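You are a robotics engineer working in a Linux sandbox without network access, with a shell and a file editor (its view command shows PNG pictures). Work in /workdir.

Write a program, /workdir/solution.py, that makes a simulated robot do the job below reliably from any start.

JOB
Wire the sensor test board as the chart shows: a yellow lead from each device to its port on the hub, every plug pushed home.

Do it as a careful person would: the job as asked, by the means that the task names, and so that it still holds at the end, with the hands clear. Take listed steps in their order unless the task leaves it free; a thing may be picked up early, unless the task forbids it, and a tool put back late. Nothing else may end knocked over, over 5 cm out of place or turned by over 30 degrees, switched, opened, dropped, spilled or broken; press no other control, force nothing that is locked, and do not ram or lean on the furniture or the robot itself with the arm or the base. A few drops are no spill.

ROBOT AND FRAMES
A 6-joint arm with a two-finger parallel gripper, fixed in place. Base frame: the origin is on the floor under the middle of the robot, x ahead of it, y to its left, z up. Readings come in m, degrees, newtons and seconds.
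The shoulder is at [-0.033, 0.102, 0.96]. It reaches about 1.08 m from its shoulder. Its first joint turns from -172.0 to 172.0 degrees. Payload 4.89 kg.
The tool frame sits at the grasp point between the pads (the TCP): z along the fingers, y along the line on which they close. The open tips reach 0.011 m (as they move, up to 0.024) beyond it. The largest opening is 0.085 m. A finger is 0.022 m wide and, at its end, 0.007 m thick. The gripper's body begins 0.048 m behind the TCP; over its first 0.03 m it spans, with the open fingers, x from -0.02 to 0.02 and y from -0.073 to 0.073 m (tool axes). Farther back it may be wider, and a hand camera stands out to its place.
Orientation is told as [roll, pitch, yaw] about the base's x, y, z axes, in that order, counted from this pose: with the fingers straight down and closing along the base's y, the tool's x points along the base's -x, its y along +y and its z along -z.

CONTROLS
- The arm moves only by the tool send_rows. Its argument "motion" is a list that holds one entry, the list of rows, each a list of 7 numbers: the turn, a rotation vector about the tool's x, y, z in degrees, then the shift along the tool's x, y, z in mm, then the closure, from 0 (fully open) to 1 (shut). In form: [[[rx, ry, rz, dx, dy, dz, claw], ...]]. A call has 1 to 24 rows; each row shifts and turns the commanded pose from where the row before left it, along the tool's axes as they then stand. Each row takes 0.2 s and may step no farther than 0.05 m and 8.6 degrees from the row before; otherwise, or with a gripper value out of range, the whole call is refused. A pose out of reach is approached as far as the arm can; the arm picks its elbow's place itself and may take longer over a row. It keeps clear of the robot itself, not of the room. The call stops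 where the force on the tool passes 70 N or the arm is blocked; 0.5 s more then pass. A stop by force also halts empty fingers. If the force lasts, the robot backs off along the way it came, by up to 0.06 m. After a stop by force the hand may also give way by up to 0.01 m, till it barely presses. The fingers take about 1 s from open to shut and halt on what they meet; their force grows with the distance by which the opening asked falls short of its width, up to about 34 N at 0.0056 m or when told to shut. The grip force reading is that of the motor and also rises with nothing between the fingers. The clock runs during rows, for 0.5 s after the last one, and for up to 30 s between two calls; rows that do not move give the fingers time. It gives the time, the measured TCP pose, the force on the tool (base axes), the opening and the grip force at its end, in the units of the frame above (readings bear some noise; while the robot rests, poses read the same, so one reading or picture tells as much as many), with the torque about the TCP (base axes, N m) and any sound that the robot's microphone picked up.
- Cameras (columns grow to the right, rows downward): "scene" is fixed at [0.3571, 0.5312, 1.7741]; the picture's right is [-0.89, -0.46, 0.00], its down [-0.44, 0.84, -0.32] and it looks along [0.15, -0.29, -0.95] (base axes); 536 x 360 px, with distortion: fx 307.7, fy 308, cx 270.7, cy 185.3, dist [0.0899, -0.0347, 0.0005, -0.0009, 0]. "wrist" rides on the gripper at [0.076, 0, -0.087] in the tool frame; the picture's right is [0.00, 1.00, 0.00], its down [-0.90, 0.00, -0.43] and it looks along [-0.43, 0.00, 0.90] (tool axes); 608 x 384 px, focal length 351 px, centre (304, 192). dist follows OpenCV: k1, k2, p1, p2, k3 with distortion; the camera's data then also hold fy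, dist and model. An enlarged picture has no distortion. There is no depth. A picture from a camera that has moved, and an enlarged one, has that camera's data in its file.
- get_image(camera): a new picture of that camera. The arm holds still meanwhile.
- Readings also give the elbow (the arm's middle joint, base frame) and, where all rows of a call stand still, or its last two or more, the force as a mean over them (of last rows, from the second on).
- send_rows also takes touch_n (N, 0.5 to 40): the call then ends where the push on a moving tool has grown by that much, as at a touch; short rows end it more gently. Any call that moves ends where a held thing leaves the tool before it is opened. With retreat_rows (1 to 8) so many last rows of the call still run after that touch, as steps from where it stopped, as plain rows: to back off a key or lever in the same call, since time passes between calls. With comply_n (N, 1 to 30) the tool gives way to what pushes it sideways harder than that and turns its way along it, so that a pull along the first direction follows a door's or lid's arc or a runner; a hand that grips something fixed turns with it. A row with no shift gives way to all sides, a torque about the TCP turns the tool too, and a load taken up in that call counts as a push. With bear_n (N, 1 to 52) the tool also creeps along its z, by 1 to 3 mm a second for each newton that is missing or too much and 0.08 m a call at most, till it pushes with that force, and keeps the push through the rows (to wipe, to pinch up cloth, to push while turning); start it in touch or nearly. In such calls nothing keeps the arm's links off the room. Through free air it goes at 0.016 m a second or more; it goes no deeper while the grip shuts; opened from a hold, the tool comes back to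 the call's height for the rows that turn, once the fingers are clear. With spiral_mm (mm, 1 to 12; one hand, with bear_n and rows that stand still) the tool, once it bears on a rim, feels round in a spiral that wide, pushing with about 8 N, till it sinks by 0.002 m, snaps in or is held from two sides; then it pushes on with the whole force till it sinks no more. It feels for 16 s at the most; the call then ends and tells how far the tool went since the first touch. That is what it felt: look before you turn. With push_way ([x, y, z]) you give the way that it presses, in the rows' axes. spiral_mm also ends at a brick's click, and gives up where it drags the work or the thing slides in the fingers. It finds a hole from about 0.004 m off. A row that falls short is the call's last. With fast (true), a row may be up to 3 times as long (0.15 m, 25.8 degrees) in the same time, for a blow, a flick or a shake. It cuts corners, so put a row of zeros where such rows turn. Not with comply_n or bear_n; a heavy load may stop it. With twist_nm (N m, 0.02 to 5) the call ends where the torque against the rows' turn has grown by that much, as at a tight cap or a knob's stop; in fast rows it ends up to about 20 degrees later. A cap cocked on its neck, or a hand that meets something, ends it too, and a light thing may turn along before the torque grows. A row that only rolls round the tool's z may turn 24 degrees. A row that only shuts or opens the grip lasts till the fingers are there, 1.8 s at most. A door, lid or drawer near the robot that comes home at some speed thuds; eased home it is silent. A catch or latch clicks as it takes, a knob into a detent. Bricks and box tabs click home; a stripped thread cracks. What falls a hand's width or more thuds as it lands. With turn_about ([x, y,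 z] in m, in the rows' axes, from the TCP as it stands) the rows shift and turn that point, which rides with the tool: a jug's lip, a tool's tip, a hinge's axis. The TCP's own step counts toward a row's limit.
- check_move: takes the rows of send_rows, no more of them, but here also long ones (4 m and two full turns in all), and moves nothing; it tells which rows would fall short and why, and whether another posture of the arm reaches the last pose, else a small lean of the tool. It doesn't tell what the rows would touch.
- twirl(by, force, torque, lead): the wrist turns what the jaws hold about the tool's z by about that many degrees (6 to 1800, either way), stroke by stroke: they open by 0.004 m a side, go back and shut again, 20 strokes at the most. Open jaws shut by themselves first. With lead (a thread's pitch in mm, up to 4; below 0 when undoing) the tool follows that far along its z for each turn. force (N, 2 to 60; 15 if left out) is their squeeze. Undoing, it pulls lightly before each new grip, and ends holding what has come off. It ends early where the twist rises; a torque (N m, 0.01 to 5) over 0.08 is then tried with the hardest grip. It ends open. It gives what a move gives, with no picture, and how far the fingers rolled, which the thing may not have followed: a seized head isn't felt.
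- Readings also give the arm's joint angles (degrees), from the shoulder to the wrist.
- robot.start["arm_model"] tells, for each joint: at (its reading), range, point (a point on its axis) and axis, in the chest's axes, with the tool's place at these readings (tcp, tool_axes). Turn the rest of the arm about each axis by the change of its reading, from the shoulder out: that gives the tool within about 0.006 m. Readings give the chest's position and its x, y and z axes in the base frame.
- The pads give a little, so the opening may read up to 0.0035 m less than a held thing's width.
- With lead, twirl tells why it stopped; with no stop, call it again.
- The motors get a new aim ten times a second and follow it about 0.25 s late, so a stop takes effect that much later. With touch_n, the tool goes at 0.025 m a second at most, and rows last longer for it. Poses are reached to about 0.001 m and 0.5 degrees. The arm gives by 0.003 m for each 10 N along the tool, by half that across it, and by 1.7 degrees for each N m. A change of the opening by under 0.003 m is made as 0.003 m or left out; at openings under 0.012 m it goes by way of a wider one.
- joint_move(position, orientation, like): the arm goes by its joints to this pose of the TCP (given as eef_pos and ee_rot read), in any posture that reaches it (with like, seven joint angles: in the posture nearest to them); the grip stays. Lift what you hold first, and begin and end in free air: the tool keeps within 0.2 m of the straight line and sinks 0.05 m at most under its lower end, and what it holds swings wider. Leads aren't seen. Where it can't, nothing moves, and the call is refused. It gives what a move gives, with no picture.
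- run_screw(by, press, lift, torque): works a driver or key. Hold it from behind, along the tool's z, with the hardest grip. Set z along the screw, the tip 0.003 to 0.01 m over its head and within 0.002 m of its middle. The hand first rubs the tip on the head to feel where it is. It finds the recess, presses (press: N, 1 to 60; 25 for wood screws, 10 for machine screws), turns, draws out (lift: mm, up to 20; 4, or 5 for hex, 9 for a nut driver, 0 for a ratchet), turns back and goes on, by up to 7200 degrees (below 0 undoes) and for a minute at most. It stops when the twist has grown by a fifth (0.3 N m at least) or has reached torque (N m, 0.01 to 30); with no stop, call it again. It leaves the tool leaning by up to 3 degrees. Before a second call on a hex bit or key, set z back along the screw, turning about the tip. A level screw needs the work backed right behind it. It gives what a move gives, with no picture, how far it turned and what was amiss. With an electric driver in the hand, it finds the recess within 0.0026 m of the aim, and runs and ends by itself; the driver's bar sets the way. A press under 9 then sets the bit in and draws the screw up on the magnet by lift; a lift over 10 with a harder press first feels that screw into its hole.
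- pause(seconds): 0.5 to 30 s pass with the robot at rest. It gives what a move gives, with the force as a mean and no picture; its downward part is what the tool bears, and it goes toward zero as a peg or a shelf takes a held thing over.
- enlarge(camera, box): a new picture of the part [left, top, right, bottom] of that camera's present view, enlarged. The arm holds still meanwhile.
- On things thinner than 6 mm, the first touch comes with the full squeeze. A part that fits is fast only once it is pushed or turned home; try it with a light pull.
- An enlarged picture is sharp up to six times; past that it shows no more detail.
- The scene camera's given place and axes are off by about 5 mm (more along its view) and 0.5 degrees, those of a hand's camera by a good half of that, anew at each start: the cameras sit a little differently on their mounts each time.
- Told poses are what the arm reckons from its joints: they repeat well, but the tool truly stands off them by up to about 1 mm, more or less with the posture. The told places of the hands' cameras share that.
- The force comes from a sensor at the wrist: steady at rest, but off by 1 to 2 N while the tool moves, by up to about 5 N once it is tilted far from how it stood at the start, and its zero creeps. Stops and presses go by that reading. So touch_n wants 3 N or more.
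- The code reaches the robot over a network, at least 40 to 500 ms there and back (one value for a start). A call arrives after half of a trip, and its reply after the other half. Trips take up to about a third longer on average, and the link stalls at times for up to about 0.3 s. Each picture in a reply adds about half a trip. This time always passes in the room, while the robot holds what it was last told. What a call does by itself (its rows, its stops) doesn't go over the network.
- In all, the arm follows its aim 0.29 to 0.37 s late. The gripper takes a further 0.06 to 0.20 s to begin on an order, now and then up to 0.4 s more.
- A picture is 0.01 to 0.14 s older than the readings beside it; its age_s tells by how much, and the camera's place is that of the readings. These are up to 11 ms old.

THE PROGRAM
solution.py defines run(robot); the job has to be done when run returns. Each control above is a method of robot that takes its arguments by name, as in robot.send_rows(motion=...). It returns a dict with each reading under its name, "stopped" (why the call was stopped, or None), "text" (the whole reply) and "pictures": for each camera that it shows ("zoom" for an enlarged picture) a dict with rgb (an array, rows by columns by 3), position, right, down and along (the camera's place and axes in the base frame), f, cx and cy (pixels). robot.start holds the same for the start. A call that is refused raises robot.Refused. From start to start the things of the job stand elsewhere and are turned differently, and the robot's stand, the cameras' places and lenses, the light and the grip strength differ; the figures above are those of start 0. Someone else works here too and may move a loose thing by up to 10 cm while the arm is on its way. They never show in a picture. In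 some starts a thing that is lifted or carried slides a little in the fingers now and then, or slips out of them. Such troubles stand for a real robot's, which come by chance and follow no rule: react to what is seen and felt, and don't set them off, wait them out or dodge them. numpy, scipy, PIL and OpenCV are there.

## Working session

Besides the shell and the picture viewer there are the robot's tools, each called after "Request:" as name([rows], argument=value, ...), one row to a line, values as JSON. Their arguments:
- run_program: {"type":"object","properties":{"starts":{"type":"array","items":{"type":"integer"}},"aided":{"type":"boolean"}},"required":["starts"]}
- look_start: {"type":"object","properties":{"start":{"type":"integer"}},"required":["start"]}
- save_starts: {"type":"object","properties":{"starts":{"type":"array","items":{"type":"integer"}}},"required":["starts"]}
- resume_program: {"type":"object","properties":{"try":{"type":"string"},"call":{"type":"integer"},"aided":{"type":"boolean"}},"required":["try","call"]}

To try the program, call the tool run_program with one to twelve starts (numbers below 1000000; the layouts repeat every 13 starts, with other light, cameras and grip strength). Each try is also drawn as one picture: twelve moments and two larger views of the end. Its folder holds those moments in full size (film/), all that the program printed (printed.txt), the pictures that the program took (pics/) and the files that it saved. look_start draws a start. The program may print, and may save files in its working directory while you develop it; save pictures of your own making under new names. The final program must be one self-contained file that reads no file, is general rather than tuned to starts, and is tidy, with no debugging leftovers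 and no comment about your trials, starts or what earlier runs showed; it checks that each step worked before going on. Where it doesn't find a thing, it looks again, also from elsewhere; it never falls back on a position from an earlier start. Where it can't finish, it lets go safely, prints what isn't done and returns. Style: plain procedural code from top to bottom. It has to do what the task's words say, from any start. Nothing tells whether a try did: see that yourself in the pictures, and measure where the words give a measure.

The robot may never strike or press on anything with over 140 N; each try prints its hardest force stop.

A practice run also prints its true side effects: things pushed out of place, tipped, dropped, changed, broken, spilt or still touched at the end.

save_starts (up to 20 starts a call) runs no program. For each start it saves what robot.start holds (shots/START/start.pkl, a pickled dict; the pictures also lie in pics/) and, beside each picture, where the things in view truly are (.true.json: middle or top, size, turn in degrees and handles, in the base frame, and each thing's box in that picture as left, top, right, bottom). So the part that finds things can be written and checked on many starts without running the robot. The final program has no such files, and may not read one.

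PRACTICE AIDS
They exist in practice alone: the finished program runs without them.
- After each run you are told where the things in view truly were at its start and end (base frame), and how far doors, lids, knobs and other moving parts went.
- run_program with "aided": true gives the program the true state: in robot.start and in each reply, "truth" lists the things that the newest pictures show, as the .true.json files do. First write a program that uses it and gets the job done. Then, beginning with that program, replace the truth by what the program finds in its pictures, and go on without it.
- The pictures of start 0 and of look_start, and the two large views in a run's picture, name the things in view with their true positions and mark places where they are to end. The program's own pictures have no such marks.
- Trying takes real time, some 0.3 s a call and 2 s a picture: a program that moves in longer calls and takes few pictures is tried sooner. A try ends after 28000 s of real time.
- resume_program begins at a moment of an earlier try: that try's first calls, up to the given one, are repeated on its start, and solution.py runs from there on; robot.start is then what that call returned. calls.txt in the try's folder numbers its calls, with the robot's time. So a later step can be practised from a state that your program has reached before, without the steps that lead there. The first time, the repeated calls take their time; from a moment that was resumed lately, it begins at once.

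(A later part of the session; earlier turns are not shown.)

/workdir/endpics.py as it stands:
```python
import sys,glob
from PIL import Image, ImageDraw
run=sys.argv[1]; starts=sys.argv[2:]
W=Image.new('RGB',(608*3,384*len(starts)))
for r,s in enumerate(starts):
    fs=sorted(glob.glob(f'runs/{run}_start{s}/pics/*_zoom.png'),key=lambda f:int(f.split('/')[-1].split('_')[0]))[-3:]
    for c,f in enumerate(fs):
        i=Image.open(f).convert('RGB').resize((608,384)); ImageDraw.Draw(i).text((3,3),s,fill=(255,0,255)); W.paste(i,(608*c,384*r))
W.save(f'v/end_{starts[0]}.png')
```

View /workdir/v/end_9201.png

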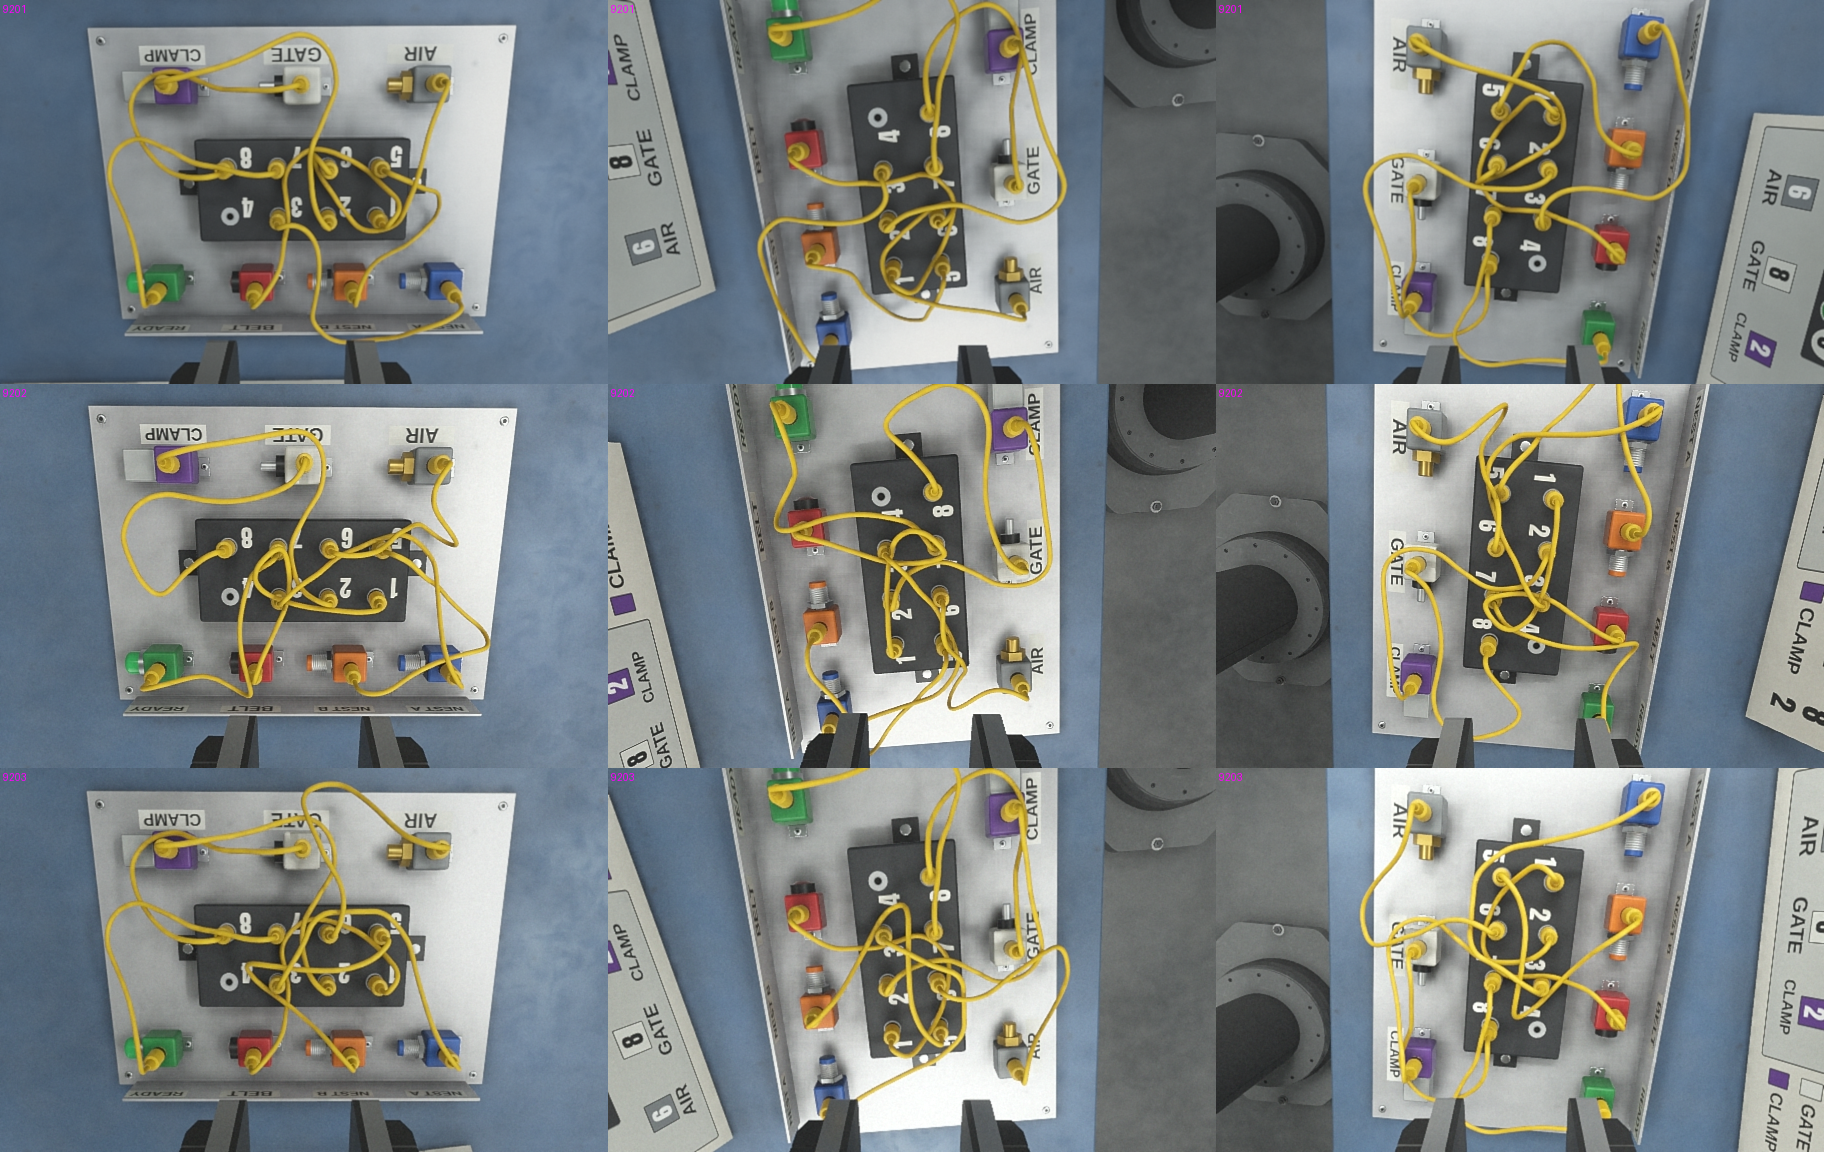

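View /workdir/v/end_9204.png

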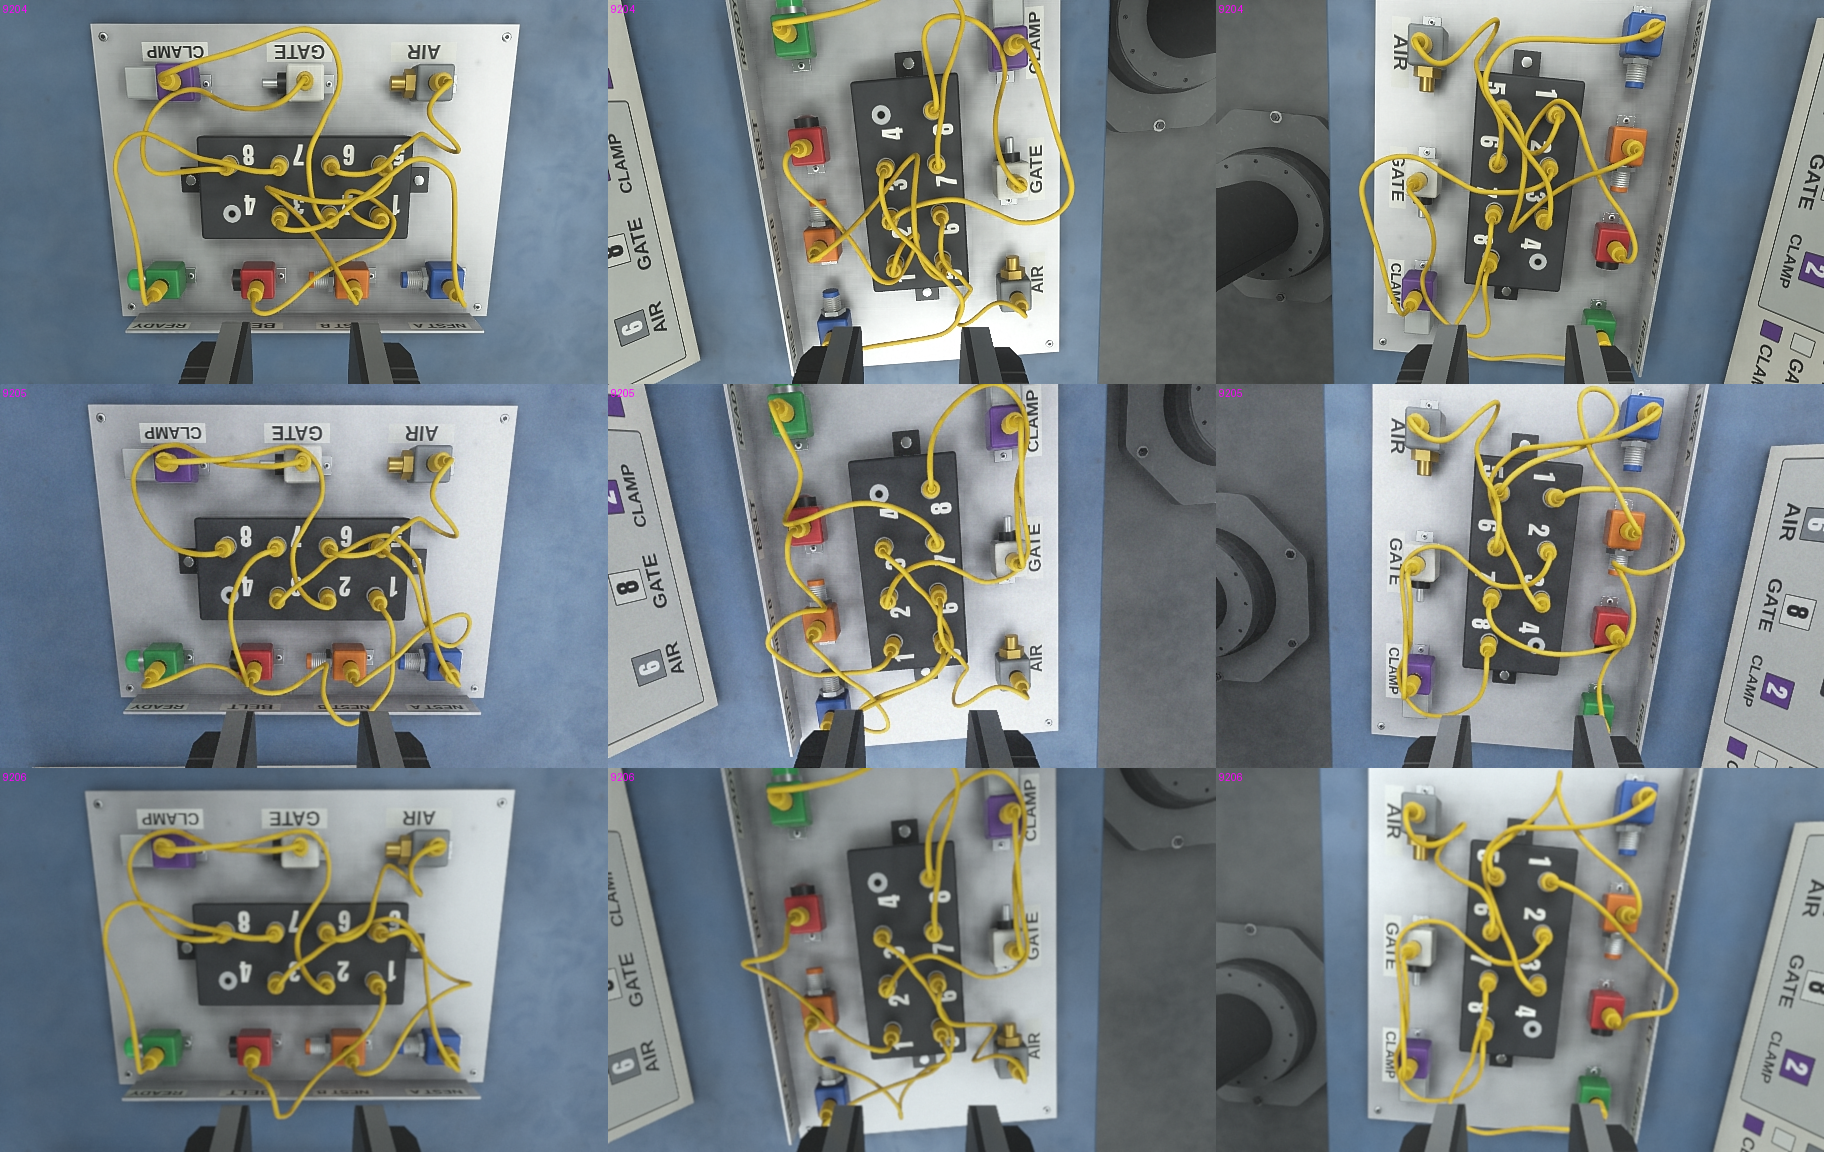

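View /workdir/v/end_9207.png

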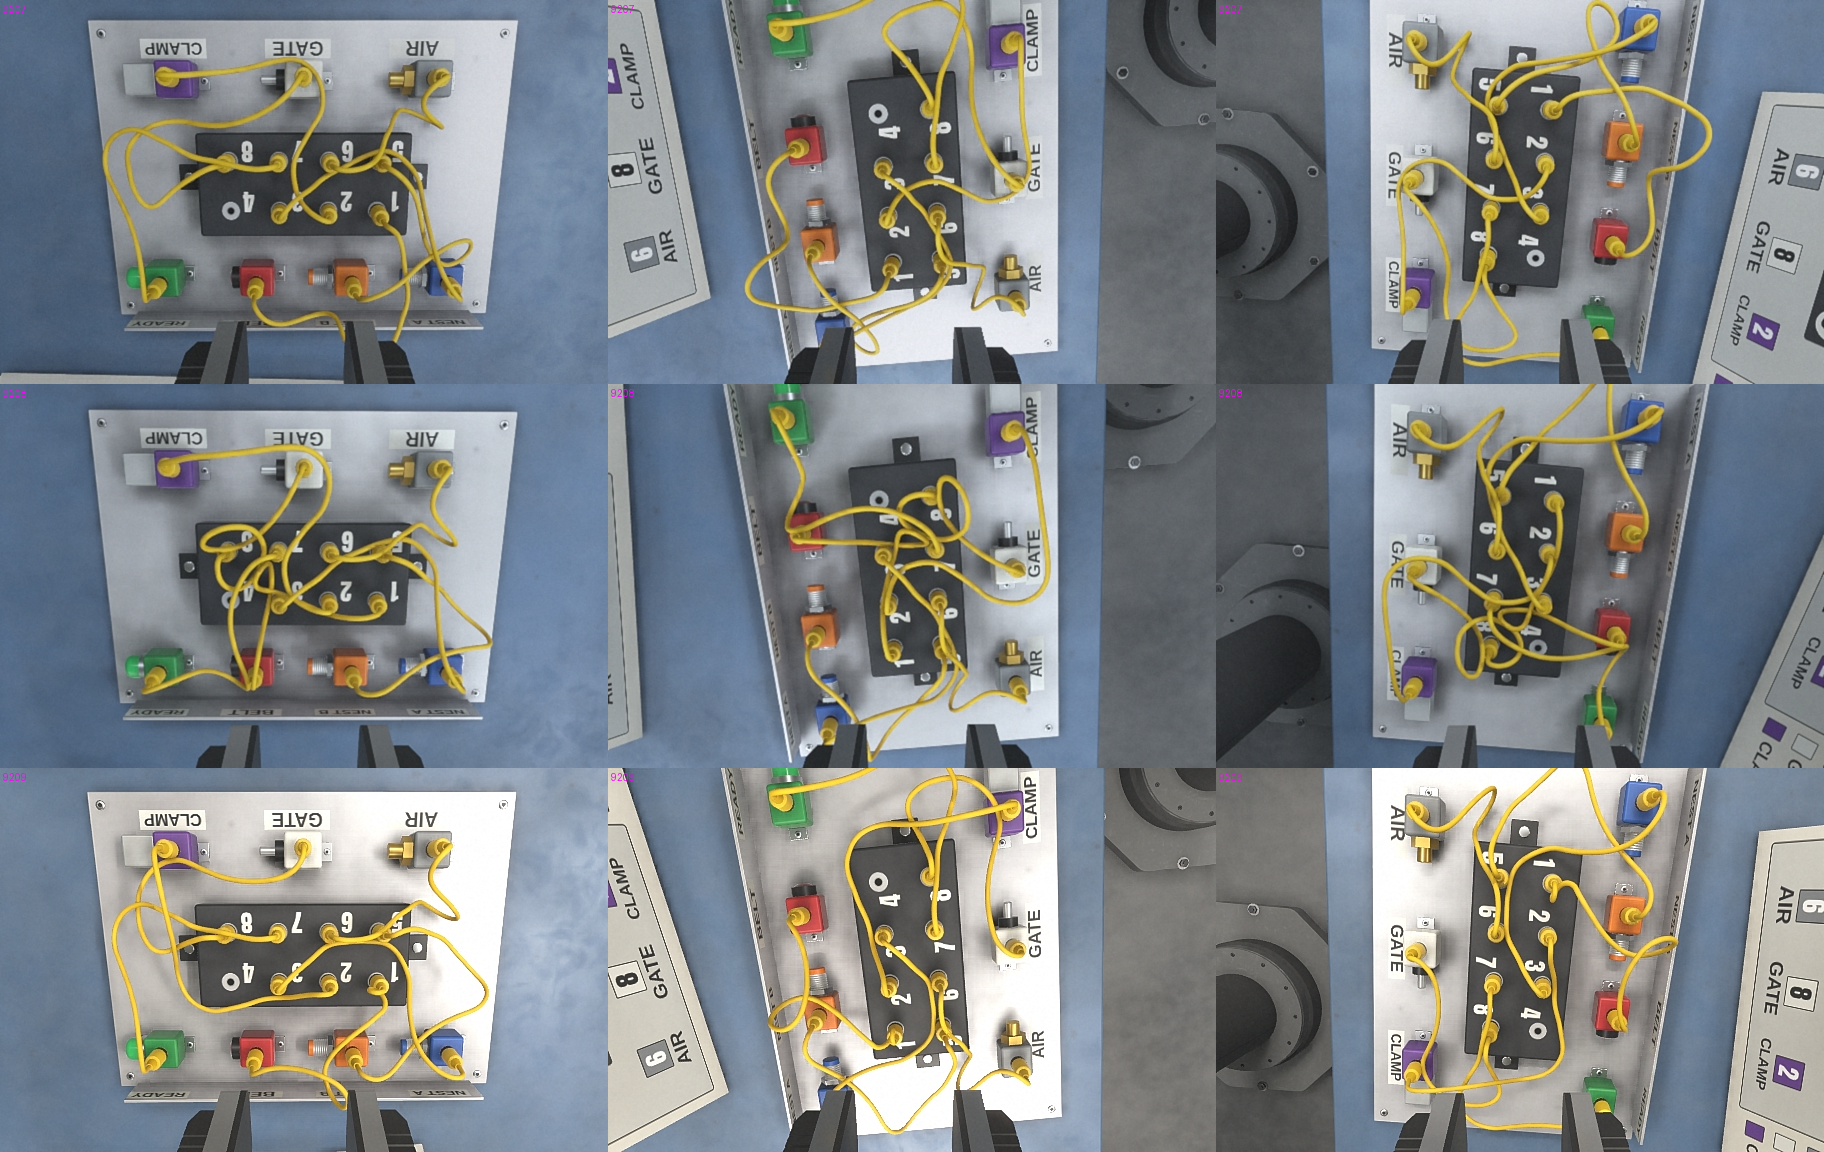

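View /workdir/v/end_9210.png

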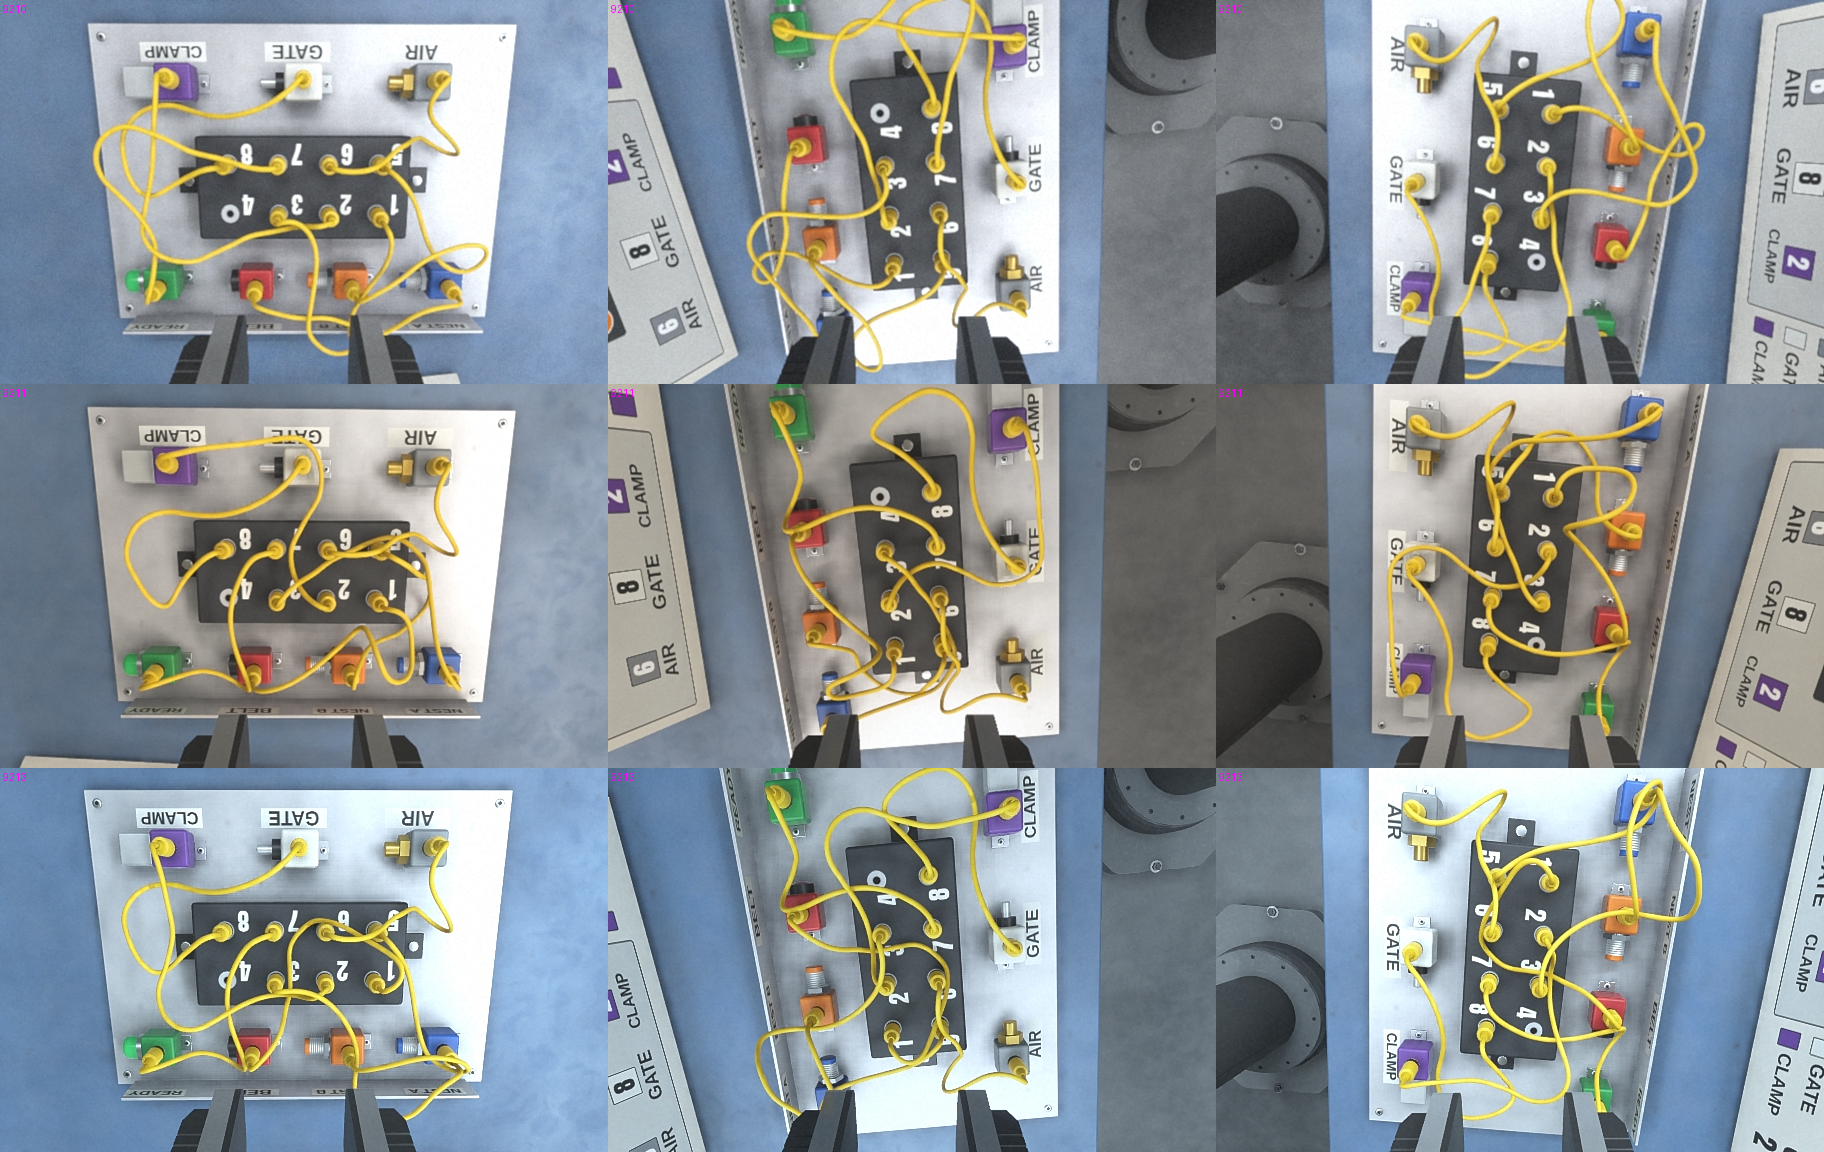

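Request:
run_program(starts=[130006,260007,390008,520009,650010,780011,910012,143000,273001,403002,533003,663005], aided=false)

```text
start 130006: the program ran to its end; ended at 1031 s after 540 calls; force stops 0; side effects: none; picture: runs/058_start130006/film.png
truly, at the start (base frame, m): yellow lead middle [0.512, 0.56, 0.743]; yellow plug middle [0.464, 0.47, 0.747], turned -9.0 degrees; yellow plug middle [0.502, 0.459, 0.747], turned 151.0 degrees; yellow lead middle [0.59, 0.62, 0.744]; yellow plug middle [0.553, 0.517, 0.747], turned 162.0 degrees; yellow plug middle [0.59, 0.527, 0.747], turned -179.0 degrees; yellow lead middle [0.643, 0.613, 0.744]; yellow plug middle [0.646, 0.513, 0.747], turned 14.0 degrees; yellow plug middle [0.683, 0.518, 0.747], turned 15.0 degrees; yellow lead middle [0.773, 0.571, 0.743]; yellow plug middle [0.729, 0.48, 0.747], turned -8.0 degrees; yellow plug middle [0.767, 0.47, 0.747], turned 157.0 degrees; yellow lead middle [0.527, -0.163, 0.743]; yellow plug middle [0.516, -0.061, 0.747], turned 3.0 degrees; yellow plug middle [0.556, -0.065, 0.747], turned 161.0 degrees; yellow lead middle [0.637, -0.132, 0.743]
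truly, at the end (base frame, m): yellow lead middle [0.649, 0.245, 0.82]; yellow plug middle [0.645, 0.165, 0.792], turned -131.0 degrees; yellow plug middle [0.577, 0.276, 0.792], turned -100.0 degrees; yellow lead middle [0.578, 0.221, 0.83]; yellow plug middle [0.533, 0.276, 0.792], turned -105.0 degrees; yellow plug middle [0.645, 0.254, 0.793], turned 34.0 degrees; yellow lead middle [0.597, 0.282, 0.815]; yellow plug middle [0.577, 0.188, 0.792], turned 136.0 degrees; yellow plug middle [0.645, 0.345, 0.792], turned -125.0 degrees; yellow lead middle [0.511, 0.302, 0.805]; yellow plug middle [0.533, 0.232, 0.792], turned -126.0 degrees; yellow plug middle [0.465, 0.32, 0.792], turned -158.0 degrees; yellow lead middle [0.499, 0.129, 0.82]; yellow plug middle [0.533, 0.144, 0.792], turned -78.0 degrees; yellow plug middle [0.465, 0.21, 0.792], turned -79.0 degrees; yellow lead middle [0.555, 0.098, 0.825]

start 260007: the program ran to its end; ended at 1277 s after 536 calls; force stops 0; side effects: none; picture: runs/058_start260007/film.png
truly, at the start (base frame, m): yellow lead middle [0.453, 0.705, 0.743]; yellow plug middle [0.421, 0.609, 0.747], turned -1.0 degrees; yellow plug middle [0.46, 0.604, 0.747], turned 163.0 degrees; yellow lead middle [0.581, 0.694, 0.745]; yellow plug middle [0.52, 0.611, 0.747], turned 154.0 degrees; yellow plug middle [0.557, 0.596, 0.747], turned 162.0 degrees; yellow lead middle [0.608, 0.643, 0.743]; yellow plug middle [0.6, 0.542, 0.747], turned 16.0 degrees; yellow plug middle [0.639, 0.546, 0.747], turned 176.0 degrees; yellow lead middle [0.741, 0.687, 0.743]; yellow plug middle [0.687, 0.601, 0.747], turned -14.0 degrees; yellow plug middle [0.725, 0.587, 0.747], turned 150.0 degrees; yellow lead middle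 [0.437, -0.04, 0.743]; yellow plug middle [0.426, 0.062, 0.747], turned 3.0 degrees; yellow plug middle [0.466, 0.058, 0.747], turned 161.0 degrees; yellow lead middle [0.592, -0.082, 0.743]
truly, at the end (base frame, m): yellow lead middle [0.59, 0.353, 0.83]; yellow plug middle [0.527, 0.376, 0.792], turned -74.0 degrees; yellow plug middle [0.595, 0.265, 0.792], turned -31.0 degrees; yellow lead middle [0.54, 0.409, 0.814]; yellow plug middle [0.483, 0.376, 0.792], turned -104.0 degrees; yellow plug middle [0.595, 0.355, 0.792], turned 95.0 degrees; yellow lead middle [0.518, 0.382, 0.821]; yellow plug middle [0.527, 0.289, 0.792], turned -45.0 degrees; yellow plug middle [0.595, 0.444, 0.793], turned 118.0 degrees; yellow lead middle [0.456, 0.395, 0.801]; yellow plug middle [0.483, 0.332, 0.792], turned -111.0 degrees; yellow plug middle [0.415, 0.42, 0.792], turned -147.0 degrees; yellow lead middle [0.562, 0.24, 0.821]; yellow plug middle [0.595, 0.175, 0.792], turned 172.0 degrees; yellow plug middle [0.483, 0.288, 0.792], turned -81.0 degrees; yellow lead middle [0.467, 0.233, 0.838]

start 390008: the program ran to its end; ended at 955 s after 521 calls; force stops 0; side effects: none; picture: runs/058_start390008/film.png
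truly, at the start (base frame, m): yellow lead middle [0.403, 0.503, 0.743]; yellow plug middle [0.366, 0.408, 0.747], turned -3.0 degrees; yellow plug middle [0.405, 0.401, 0.747], turned 161.0 degrees; yellow lead middle [0.559, 0.496, 0.743]; yellow plug middle [0.499, 0.413, 0.747], turned -18.0 degrees; yellow plug middle [0.536, 0.397, 0.747], turned 147.0 degrees; yellow lead middle [0.642, 0.517, 0.743]; yellow plug middle [0.594, 0.427, 0.747], turned -10.0 degrees; yellow plug middle [0.632, 0.415, 0.747], turned 154.0 degrees; yellow lead middle [0.725, 0.503, 0.743]; yellow plug middle [0.682, 0.411, 0.747], turned -7.0 degrees; yellow plug middle [0.721, 0.401, 0.747], turned 157.0 degrees; yellow lead middle [0.414, -0.193, 0.743]; yellow plug middle [0.388, -0.094, 0.747], turned 12.0 degrees; yellow plug middle [0.428, -0.091, 0.747], turned 170.0 degrees; yellow lead middle [0.496, -0.239, 0.743]
truly, at the end (base frame, m): yellow lead middle [0.593, 0.218, 0.835]; yellow plug middle [0.595, 0.295, 0.792], turned 70.0 degrees; yellow plug middle [0.527, 0.138, 0.792], turned -130.0 degrees; yellow lead middle [0.579, 0.185, 0.836]; yellow plug middle [0.527, 0.226, 0.792], turned -72.0 degrees; yellow plug middle [0.595, 0.115, 0.792], turned -25.0 degrees; yellow lead middle [0.525, 0.173, 0.814]; yellow plug middle [0.483, 0.226, 0.792], turned -105.0 degrees; yellow plug middle [0.595, 0.205, 0.792], turned 34.0 degrees; yellow lead middle [0.463, 0.254, 0.805]; yellow plug middle [0.483, 0.182, 0.792], turned -124.0 degrees; yellow plug middle [0.415, 0.27, 0.792], turned -150.0 degrees; yellow lead middle [0.55, 0.092, 0.807]; yellow plug middle [0.595, 0.025, 0.792], turned 175.0 degrees; yellow plug middle [0.483, 0.138, 0.792], turned -85.0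 degrees; yellow lead middle [0.453, 0.086, 0.803]

start 520009: the program ran to its end; ended at 1181 s after 592 calls; force stops 0; side effects: none; picture: runs/058_start520009/film.png
truly, at the start (base frame, m): yellow lead middle [0.456, 0.632, 0.743]; yellow plug middle [0.475, 0.532, 0.747], turned 29.0 degrees; yellow plug middle [0.512, 0.547, 0.747], turned -167.0 degrees; yellow lead middle [0.619, 0.64, 0.744]; yellow plug middle [0.565, 0.553, 0.747], turned 23.0 degrees; yellow plug middle [0.603, 0.54, 0.747], turned -113.0 degrees; yellow lead middle [0.656, 0.612, 0.744]; yellow plug middle [0.646, 0.51, 0.747], turned -175.0 degrees; yellow plug middle [0.686, 0.515, 0.747], turned -175.0 degrees; yellow lead middle [0.734, 0.661, 0.743]; yellow plug middle [0.738, 0.559, 0.747], turned 20.0 degrees; yellow plug middle [0.777, 0.568, 0.747], turned -175.0 degrees; yellow lead middle [0.481, -0.106, 0.743]; yellow plug middle [0.434, -0.016, 0.747], turned 25.0 degrees; yellow plug middle [0.472, -0.004, 0.747], turned 72.0 degrees; yellow lead middle [0.538, -0.083, 0.743]
truly, at the end (base frame, m): yellow lead middle [0.65, 0.283, 0.834]; yellow plug middle [0.645, 0.216, 0.792], turned -113.0 degrees; yellow plug middle [0.578, 0.326, 0.792], turned -81.0 degrees; yellow lead middle [0.572, 0.328, 0.809]; yellow plug middle [0.577, 0.238, 0.792], turned -49.0 degrees; yellow plug middle [0.645, 0.395, 0.792], turned 117.0 degrees; yellow lead middle [0.609, 0.344, 0.808]; yellow plug middle [0.645, 0.304, 0.793], turned -100.0 degrees; yellow plug middle [0.533, 0.326, 0.792], turned -105.0 degrees; yellow lead middle [0.474, 0.312, 0.809]; yellow plug middle [0.533, 0.282, 0.792], turned -135.0 degrees; yellow plug middle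 [0.465, 0.37, 0.792], turned 156.0 degrees; yellow lead middle [0.559, 0.189, 0.826]; yellow plug middle [0.465, 0.15, 0.792], turned 76.0 degrees; yellow plug middle [0.577, 0.282, 0.792], turned -98.0 degrees; yellow lead middle [0.615, 0.189, 0.816]

start 650010: the program ran to its end; ended at 1060 s after 531 calls; force stops 0; side effects: none; picture: runs/058_start650010/film.png
truly, at the start (base frame, m): yellow lead middle [0.447, 0.63, 0.743]; yellow plug middle [0.462, 0.53, 0.747], turned 28.0 degrees; yellow plug middle [0.499, 0.543, 0.747], turned -168.0 degrees; yellow lead middle [0.639, 0.656, 0.743]; yellow plug middle [0.594, 0.564, 0.747], turned -8.0 degrees; yellow plug middle [0.632, 0.554, 0.747], turned 156.0 degrees; yellow lead middle [0.783, 0.503, 0.743]; yellow plug middle [0.811, 0.405, 0.747], turned 38.0 degrees; yellow plug middle [0.847, 0.424, 0.747], turned -166.0 degrees; yellow lead middle [0.756, 0.635, 0.743]; yellow plug middle [0.781, 0.536, 0.747], turned 32.0 degrees; yellow plug middle [0.819, 0.555, 0.747], turned -164.0 degrees; yellow lead middle [0.559, -0.129, 0.743]; yellow plug middle [0.538, -0.029, 0.747], turned 9.0 degrees; yellow plug middle [0.578, -0.029, 0.747], turned 167.0 degrees; yellow lead middle [0.661, -0.072, 0.743]
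truly, at the end (base frame, m): yellow lead middle [0.619, 0.272, 0.806]; yellow plug middle [0.695, 0.215, 0.792], turned -115.0 degrees; yellow plug middle [0.626, 0.326, 0.793], turned -74.0 degrees; yellow lead middle [0.644, 0.351, 0.796]; yellow plug middle [0.583, 0.326, 0.792], turned -115.0 degrees; yellow plug middle [0.696, 0.305, 0.792], turned 97.0 degrees; yellow lead middle [0.68, 0.312, 0.866]; yellow plug middle [0.695, 0.395, 0.792], turned 86.0 degrees; yellow plug middle [0.627, 0.238, 0.792], turned -46.0 degrees; yellow lead middle [0.579, 0.314, 0.819]; yellow plug middle [0.583, 0.282, 0.792], turned 58.0 degrees; yellow plug middle [0.515, 0.37, 0.792], turned -34.0 degrees; yellow lead middle [0.537, 0.176, 0.811]; yellow plug middle [0.516, 0.259, 0.793], turned 1.0 degrees; yellow plug middle [0.583, 0.194, 0.792], turned -70.0 degrees; yellow lead middle [0.605, 0.147, 0.827]

start 780011: the program ran to its end; ended at 1154 s after 614 calls; force stops 0; side effects: none; picture: runs/058_start780011/film.png
truly, at the start (base frame, m): yellow lead middle [0.455, 0.565, 0.743]; yellow plug middle [0.46, 0.464, 0.747], turned 21.0 degrees; yellow plug middle [0.499, 0.474, 0.747], turned -175.0 degrees; yellow lead middle [0.557, 0.567, 0.743]; yellow plug middle [0.546, 0.466, 0.747], turned 12.0 degrees; yellow plug middle [0.586, 0.47, 0.747], turned 176.0 degrees; yellow lead middle [0.689, 0.573, 0.743]; yellow plug middle [0.629, 0.491, 0.747], turned -18.0 degrees; yellow plug middle [0.665, 0.474, 0.747], turned 146.0 degrees; yellow lead middle [0.769, 0.582, 0.743]; yellow plug middle [0.72, 0.493, 0.747], turned -11.0 degrees; yellow plug middle [0.757, 0.481, 0.747], turned 153.0 degrees; yellow lead middle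 [0.56, -0.144, 0.743]; yellow plug middle [0.496, -0.064, 0.747], turned 36.0 degrees; yellow plug middle [0.532, -0.046, 0.747], turned -166.0 degrees; yellow lead middle [0.656, -0.14, 0.743]
truly, at the end (base frame, m): yellow lead middle [0.65, 0.237, 0.818]; yellow plug middle [0.645, 0.165, 0.792], turned -115.0 degrees; yellow plug middle [0.578, 0.275, 0.793], turned -128.0 degrees; yellow lead middle [0.625, 0.27, 0.821]; yellow plug middle [0.534, 0.276, 0.792], turned -108.0 degrees; yellow plug middle [0.645, 0.255, 0.792], turned 151.0 degrees; yellow lead middle [0.571, 0.278, 0.809]; yellow plug middle [0.576, 0.189, 0.793], turned -47.0 degrees; yellow plug middle [0.645, 0.345, 0.792], turned 129.0 degrees; yellow lead middle [0.513, 0.302, 0.805]; yellow plug middle [0.533, 0.232, 0.792], turned -125.0 degrees; yellow plug middle [0.466, 0.319, 0.793], turned -161.0 degrees; yellow lead middle [0.601, 0.132, 0.809]; yellow plug middle [0.645, 0.075, 0.792], turned -166.0 degrees; yellow plug middle [0.533, 0.188, 0.792], turned -79.0 degrees; yellow lead middle [0.521, 0.145, 0.847]
CLAMP: the plug is no longer where it was seen

start 910012: the program ran to its end; ended at 1052 s after 539 calls; force stops 0; side effects: none; picture: runs/058_start910012/film.png
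truly, at the start (base frame, m): yellow lead middle [0.432, 0.673, 0.743]; yellow plug middle [0.426, 0.571, 0.747], turned 14.0 degrees; yellow plug middle [0.465, 0.577, 0.747], turned 179.0 degrees; yellow lead middle [0.544, 0.652, 0.743]; yellow plug middle [0.546, 0.55, 0.747], turned 19.0 degrees; yellow plug middle [0.585, 0.559, 0.747], turned -176.0 degrees; yellow lead middle [0.635, 0.649, 0.743]; yellow plug middle [0.625, 0.548, 0.747], turned 12.0 degrees; yellow plug middle [0.664, 0.552, 0.747], turned 176.0 degrees; yellow lead middle [0.784, 0.659, 0.743]; yellow plug middle [0.75, 0.564, 0.747], turned -2.0 degrees; yellow plug middle [0.789, 0.558, 0.747], turned 162.0 degrees; yellow lead middle [0.498, -0.048, 0.743]; yellow plug middle [0.486, 0.054, 0.747], turned 4.0 degrees; yellow plug middle [0.526, 0.051, 0.747], turned 162.0 degrees; yellow lead middle [0.598, -0.022, 0.743]
truly, at the end (base frame, m): yellow lead middle [0.578, 0.334, 0.817]; yellow plug middle [0.645, 0.265, 0.792], turned -114.0 degrees; yellow plug middle [0.577, 0.376, 0.792], turned -68.0 degrees; yellow lead middle [0.581, 0.319, 0.824]; yellow plug middle [0.533, 0.376, 0.792], turned -107.0 degrees; yellow plug middle [0.645, 0.355, 0.792], turned 14.0 degrees; yellow lead middle [0.565, 0.374, 0.816]; yellow plug middle [0.576, 0.288, 0.793], turned -31.0 degrees; yellow plug middle [0.645, 0.445, 0.792], turned 105.0 degrees; yellow lead middle [0.462, 0.35, 0.814]; yellow plug middle [0.533, 0.332, 0.792], turned -44.0 degrees; yellow plug middle [0.465, 0.42, 0.792], turned 160.0 degrees; yellow lead middle [0.487, 0.226, 0.812]; yellow plug middle [0.465, 0.31, 0.792], turned 2.0 degrees; yellow plug middle [0.533, 0.244, 0.792], turned -70.0 degrees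; yellow lead middle [0.556, 0.198, 0.824]

start 143000: the program ran to its end; ended at 1110 s after 555 calls; force stops 0; side effects: none; picture: runs/058_start143000/film.png
truly, at the start (base frame, m): yellow lead middle [0.498, 0.583, 0.743]; yellow plug middle [0.48, 0.483, 0.747], turned 8.0 degrees; yellow plug middle [0.52, 0.483, 0.747], turned 172.0 degrees; yellow lead middle [0.587, 0.556, 0.743]; yellow plug middle [0.556, 0.459, 0.747], turned 0.0 degrees; yellow plug middle [0.596, 0.454, 0.747], turned 165.0 degrees; yellow lead middle [0.689, 0.566, 0.743]; yellow plug middle [0.644, 0.475, 0.747], turned -9.0 degrees; yellow plug middle [0.682, 0.465, 0.747], turned 156.0 degrees; yellow lead middle [0.813, 0.547, 0.743]; yellow plug middle [0.767, 0.456, 0.747], turned -9.0 degrees; yellow plug middle [0.805, 0.446, 0.747], turned 155.0 degrees; yellow lead middle [0.517, -0.128, 0.743]; yellow plug middle [0.517, -0.026, 0.747], turned -3.0 degrees; yellow plug middle [0.556, -0.033, 0.747], turned 155.0 degrees; yellow lead middle [0.604, -0.138, 0.743]
truly, at the end (base frame, m): yellow lead middle [0.652, 0.241, 0.825]; yellow plug middle [0.645, 0.165, 0.792], turned -101.0 degrees; yellow plug middle [0.577, 0.276, 0.792], turned -89.0 degrees; yellow lead middle [0.572, 0.222, 0.809]; yellow plug middle [0.533, 0.276, 0.792], turned -109.0 degrees; yellow plug middle [0.645, 0.255, 0.792], turned 24.0 degrees; yellow lead middle [0.596, 0.278, 0.814]; yellow plug middle [0.577, 0.188, 0.792], turned -116.0 degrees; yellow plug middle [0.645, 0.345, 0.792], turned 131.0 degrees; yellow lead middle [0.514, 0.303, 0.806]; yellow plug middle [0.533, 0.232, 0.792], turned -131.0 degrees; yellow plug middle [0.465, 0.32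, 0.792], turned -139.0 degrees; yellow lead middle [0.501, 0.129, 0.814]; yellow plug middle [0.533, 0.143, 0.793], turned -81.0 degrees; yellow plug middle [0.464, 0.21, 0.793], turned -80.0 degrees; yellow lead middle [0.556, 0.099, 0.826]

start 273001: the program ran to its end; ended at 1217 s after 533 calls; force stops 0; side effects: none; picture: runs/058_start273001/film.png
truly, at the start (base frame, m): yellow lead middle [0.573, 0.546, 0.743]; yellow plug middle [0.592, 0.446, 0.747], turned 29.0 degrees; yellow plug middle [0.629, 0.461, 0.747], turned -167.0 degrees; yellow lead middle [0.684, 0.577, 0.743]; yellow plug middle [0.709, 0.479, 0.747], turned 32.0 degrees; yellow plug middle [0.745, 0.496, 0.747], turned -163.0 degrees; yellow lead middle [0.915, 0.49, 0.743]; yellow plug middle [0.914, 0.388, 0.747], turned 17.0 degrees; yellow plug middle [0.953, 0.396, 0.747], turned -178.0 degrees; yellow lead middle [0.812, 0.545, 0.743]; yellow plug middle [0.786, 0.447, 0.747], turned 3.0 degrees; yellow plug middle [0.826, 0.444, 0.747], turned 167.0 degrees; yellow lead middle [0.575, -0.136, 0.743]; yellow plug middle [0.606, -0.039, 0.747], turned -20.0 degrees; yellow plug middle [0.641, -0.058, 0.747], turned 138.0 degrees; yellow lead middle [0.78, -0.168, 0.745]
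truly, at the end (base frame, m): yellow lead middle [0.744, 0.308, 0.822]; yellow plug middle [0.794, 0.255, 0.792], turned -67.0 degrees; yellow plug middle [0.683, 0.276, 0.792], turned -110.0 degrees; yellow lead middle [0.797, 0.244, 0.833]; yellow plug middle [0.728, 0.276, 0.793], turned -82.0 degrees; yellow plug middle [0.795, 0.165, 0.792], turned -45.0 degrees; yellow lead middle [0.691, 0.306, 0.841]; yellow plug middle [0.683, 0.232, 0.792], turned -128.0 degrees; yellow plug middle [0.615, 0.32, 0.792], turned -72.0 degrees; yellow lead middle [0.72, 0.281, 0.814]; yellow plug middle [0.727, 0.188, 0.792], turned -47.0 degrees; yellow plug middle [0.795, 0.345, 0.792], turned 111.0 degrees; yellow lead middle [0.637, 0.126, 0.811]; yellow plug middle [0.616, 0.209, 0.793], turned 1.0 degrees; yellow plug middle [0.683, 0.144, 0.792], turned -69.0 degrees; yellow lead middle [0.645, 0.186, 0.818]

start 403002: the program ran to its end; ended at 1023 s after 534 calls; force stops 0; side effects: none; picture: runs/058_start403002/film.png
truly, at the start (base frame, m): yellow lead middle [0.496, 0.655, 0.743]; yellow plug middle [0.494, 0.554, 0.747], turned 17.0 degrees; yellow plug middle [0.533, 0.561, 0.747], turned -179.0 degrees; yellow lead middle [0.611, 0.664, 0.743]; yellow plug middle [0.599, 0.563, 0.747], turned 11.0 degrees; yellow plug middle [0.639, 0.567, 0.747], turned 176.0 degrees; yellow lead middle [0.678, 0.658, 0.743]; yellow plug middle [0.68, 0.556, 0.747], turned 19.0 degrees; yellow plug middle [0.719, 0.565, 0.747], turned -177.0 degrees; yellow lead middle [0.771, 0.649, 0.743]; yellow plug middle [0.754, 0.549, 0.747], turned 8.0 degrees; yellow plug middle [0.794, 0.55, 0.747], turned 173.0 degrees; yellow lead middle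 [0.494, -0.042, 0.743]; yellow plug middle [0.525, 0.055, 0.747], turned -21.0 degrees; yellow plug middle [0.561, 0.036, 0.747], turned 137.0 degrees; yellow lead middle [0.639, -0.025, 0.743]
truly, at the end (base frame, m): yellow lead middle [0.64, 0.31, 0.827]; yellow plug middle [0.695, 0.265, 0.792], turned -118.0 degrees; yellow plug middle [0.627, 0.376, 0.792], turned -76.0 degrees; yellow lead middle [0.635, 0.415, 0.822]; yellow plug middle [0.583, 0.376, 0.792], turned -58.0 degrees; yellow plug middle [0.695, 0.355, 0.792], turned 14.0 degrees; yellow lead middle [0.63, 0.383, 0.824]; yellow plug middle [0.627, 0.289, 0.793], turned -103.0 degrees; yellow plug middle [0.695, 0.445, 0.792], turned 144.0 degrees; yellow lead middle [0.566, 0.403, 0.806]; yellow plug middle [0.583, 0.332, 0.792], turned -125.0 degrees; yellow plug middle [0.516, 0.419, 0.793], turned -133.0 degrees; yellow lead middle [0.537, 0.226, 0.812]; yellow plug middle [0.515, 0.31, 0.792], turned 2.0 degrees; yellow plug middle [0.583, 0.244, 0.792], turned -71.0 degrees; yellow lead middle [0.605, 0.198, 0.826]

start 533003: the program ran to its end; ended at 1130 s after 531 calls; force stops 0; side effects: none; picture: runs/058_start533003/film.png
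truly, at the start (base frame, m): yellow lead middle [0.513, 0.546, 0.743]; yellow plug middle [0.545, 0.45, 0.747], turned 36.0 degrees; yellow plug middle [0.58, 0.469, 0.747], turned -160.0 degrees; yellow lead middle [0.653, 0.593, 0.743]; yellow plug middle [0.657, 0.491, 0.747], turned 20.0 degrees; yellow plug middle [0.696, 0.5, 0.747], turned -176.0 degrees; yellow lead middle [0.76, 0.541, 0.743]; yellow plug middle [0.743, 0.44, 0.747], turned 8.0 degrees; yellow plug middle [0.783, 0.441, 0.747], turned 173.0 degrees; yellow lead middle [0.877, 0.563, 0.743]; yellow plug middle [0.88, 0.461, 0.747], turned 20.0 degrees; yellow plug middle [0.919, 0.47, 0.747], turned -176.0 degrees; yellow lead middle [0.649, -0.154, 0.743]; yellow plug middle [0.624, -0.055, 0.747], turned 12.0 degrees; yellow plug middle [0.664, -0.053, 0.747], turned 169.0 degrees; yellow lead middle [0.709, -0.16, 0.743]
truly, at the end (base frame, m): yellow lead middle [0.7, 0.306, 0.82]; yellow plug middle [0.745, 0.255, 0.792], turned -71.0 degrees; yellow plug middle [0.633, 0.276, 0.792], turned -109.0 degrees; yellow lead middle [0.739, 0.243, 0.83]; yellow plug middle [0.677, 0.276, 0.792], turned -80.0 degrees; yellow plug middle [0.745, 0.165, 0.792], turned -25.0 degrees; yellow lead middle [0.67, 0.275, 0.811]; yellow plug middle [0.677, 0.188, 0.792], turned -39.0 degrees; yellow plug middle [0.745, 0.345, 0.792], turned 111.0 degrees; yellow lead middle [0.611, 0.302, 0.805]; yellow plug middle [0.633, 0.232, 0.792], turned -126.0 degrees; yellow plug middle [0.565, 0.32, 0.792], turned -161.0 degrees; yellow lead middle [0.598, 0.123, 0.831]; yellow plug middle [0.633, 0.144, 0.792], turned -79.0 degrees; yellow plug middle [0.565, 0.209, 0.793], turned -124.0 degrees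; yellow lead middle [0.656, 0.096, 0.838]

start 663005: the program ran to its end; ended at 1069 s after 579 calls; force stops 0; side effects: none; picture: runs/058_start663005/film.png
truly, at the start (base frame, m): yellow lead middle [0.529, 0.626, 0.743]; yellow plug middle [0.493, 0.531, 0.747], turned -2.0 degrees; yellow plug middle [0.533, 0.525, 0.747], turned 162.0 degrees; yellow lead middle [0.617, 0.649, 0.743]; yellow plug middle [0.597, 0.546, 0.747], turned 21.0 degrees; yellow plug middle [0.626, 0.554, 0.747], turned 26.0 degrees; yellow lead middle [0.7, 0.598, 0.743]; yellow plug middle [0.688, 0.498, 0.747], turned 84.0 degrees; yellow plug middle [0.727, 0.499, 0.747], turned 158.0 degrees; yellow lead middle [0.792, 0.586, 0.743]; yellow plug middle [0.827, 0.491, 0.747], turned 38.0 degrees; yellow plug middle [0.861, 0.512, 0.747], turned -158.0 degrees; yellow lead middle [0.625, -0.099, 0.744]; yellow plug middle [0.553, -0.028, 0.747], turned 36.0 degrees; yellow plug middle [0.585, -0.004, 0.747], turned -1.0 degrees; yellow lead middle [0.653, -0.081, 0.744]
truly, at the end (base frame, m): yellow lead middle [0.63, 0.286, 0.829]; yellow plug middle [0.695, 0.215, 0.792], turned -114.0 degrees; yellow plug middle [0.627, 0.326, 0.793], turned -71.0 degrees; yellow lead middle [0.638, 0.359, 0.814]; yellow plug middle [0.583, 0.327, 0.793], turned -52.0 degrees; yellow plug middle [0.695, 0.305, 0.792], turned 12.0 degrees; yellow lead middle [0.622, 0.329, 0.812]; yellow plug middle [0.626, 0.238, 0.792], turned -117.0 degrees; yellow plug middle [0.695, 0.395, 0.792], turned 134.0 degrees; yellow lead middle [0.551, 0.343, 0.799]; yellow plug middle [0.583, 0.282, 0.792], turned -118.0 degrees; yellow plug middle [0.515, 0.37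, 0.792], turned -164.0 degrees; yellow lead middle [0.552, 0.195, 0.795]; yellow plug middle [0.584, 0.195, 0.793], turned -79.0 degrees; yellow plug middle [0.515, 0.26, 0.793], turned -81.0 degrees; yellow lead middle [0.603, 0.191, 0.8]
```

```bash
cd /workdir; for g in "130006 260007 390008" "520009 650010 780011" "910012 143000 273001" "403002 533003 663005"; do python3 endpics.py 058 $g; done; cmp solution.py final_056.py && echo same
```

```text
same
```

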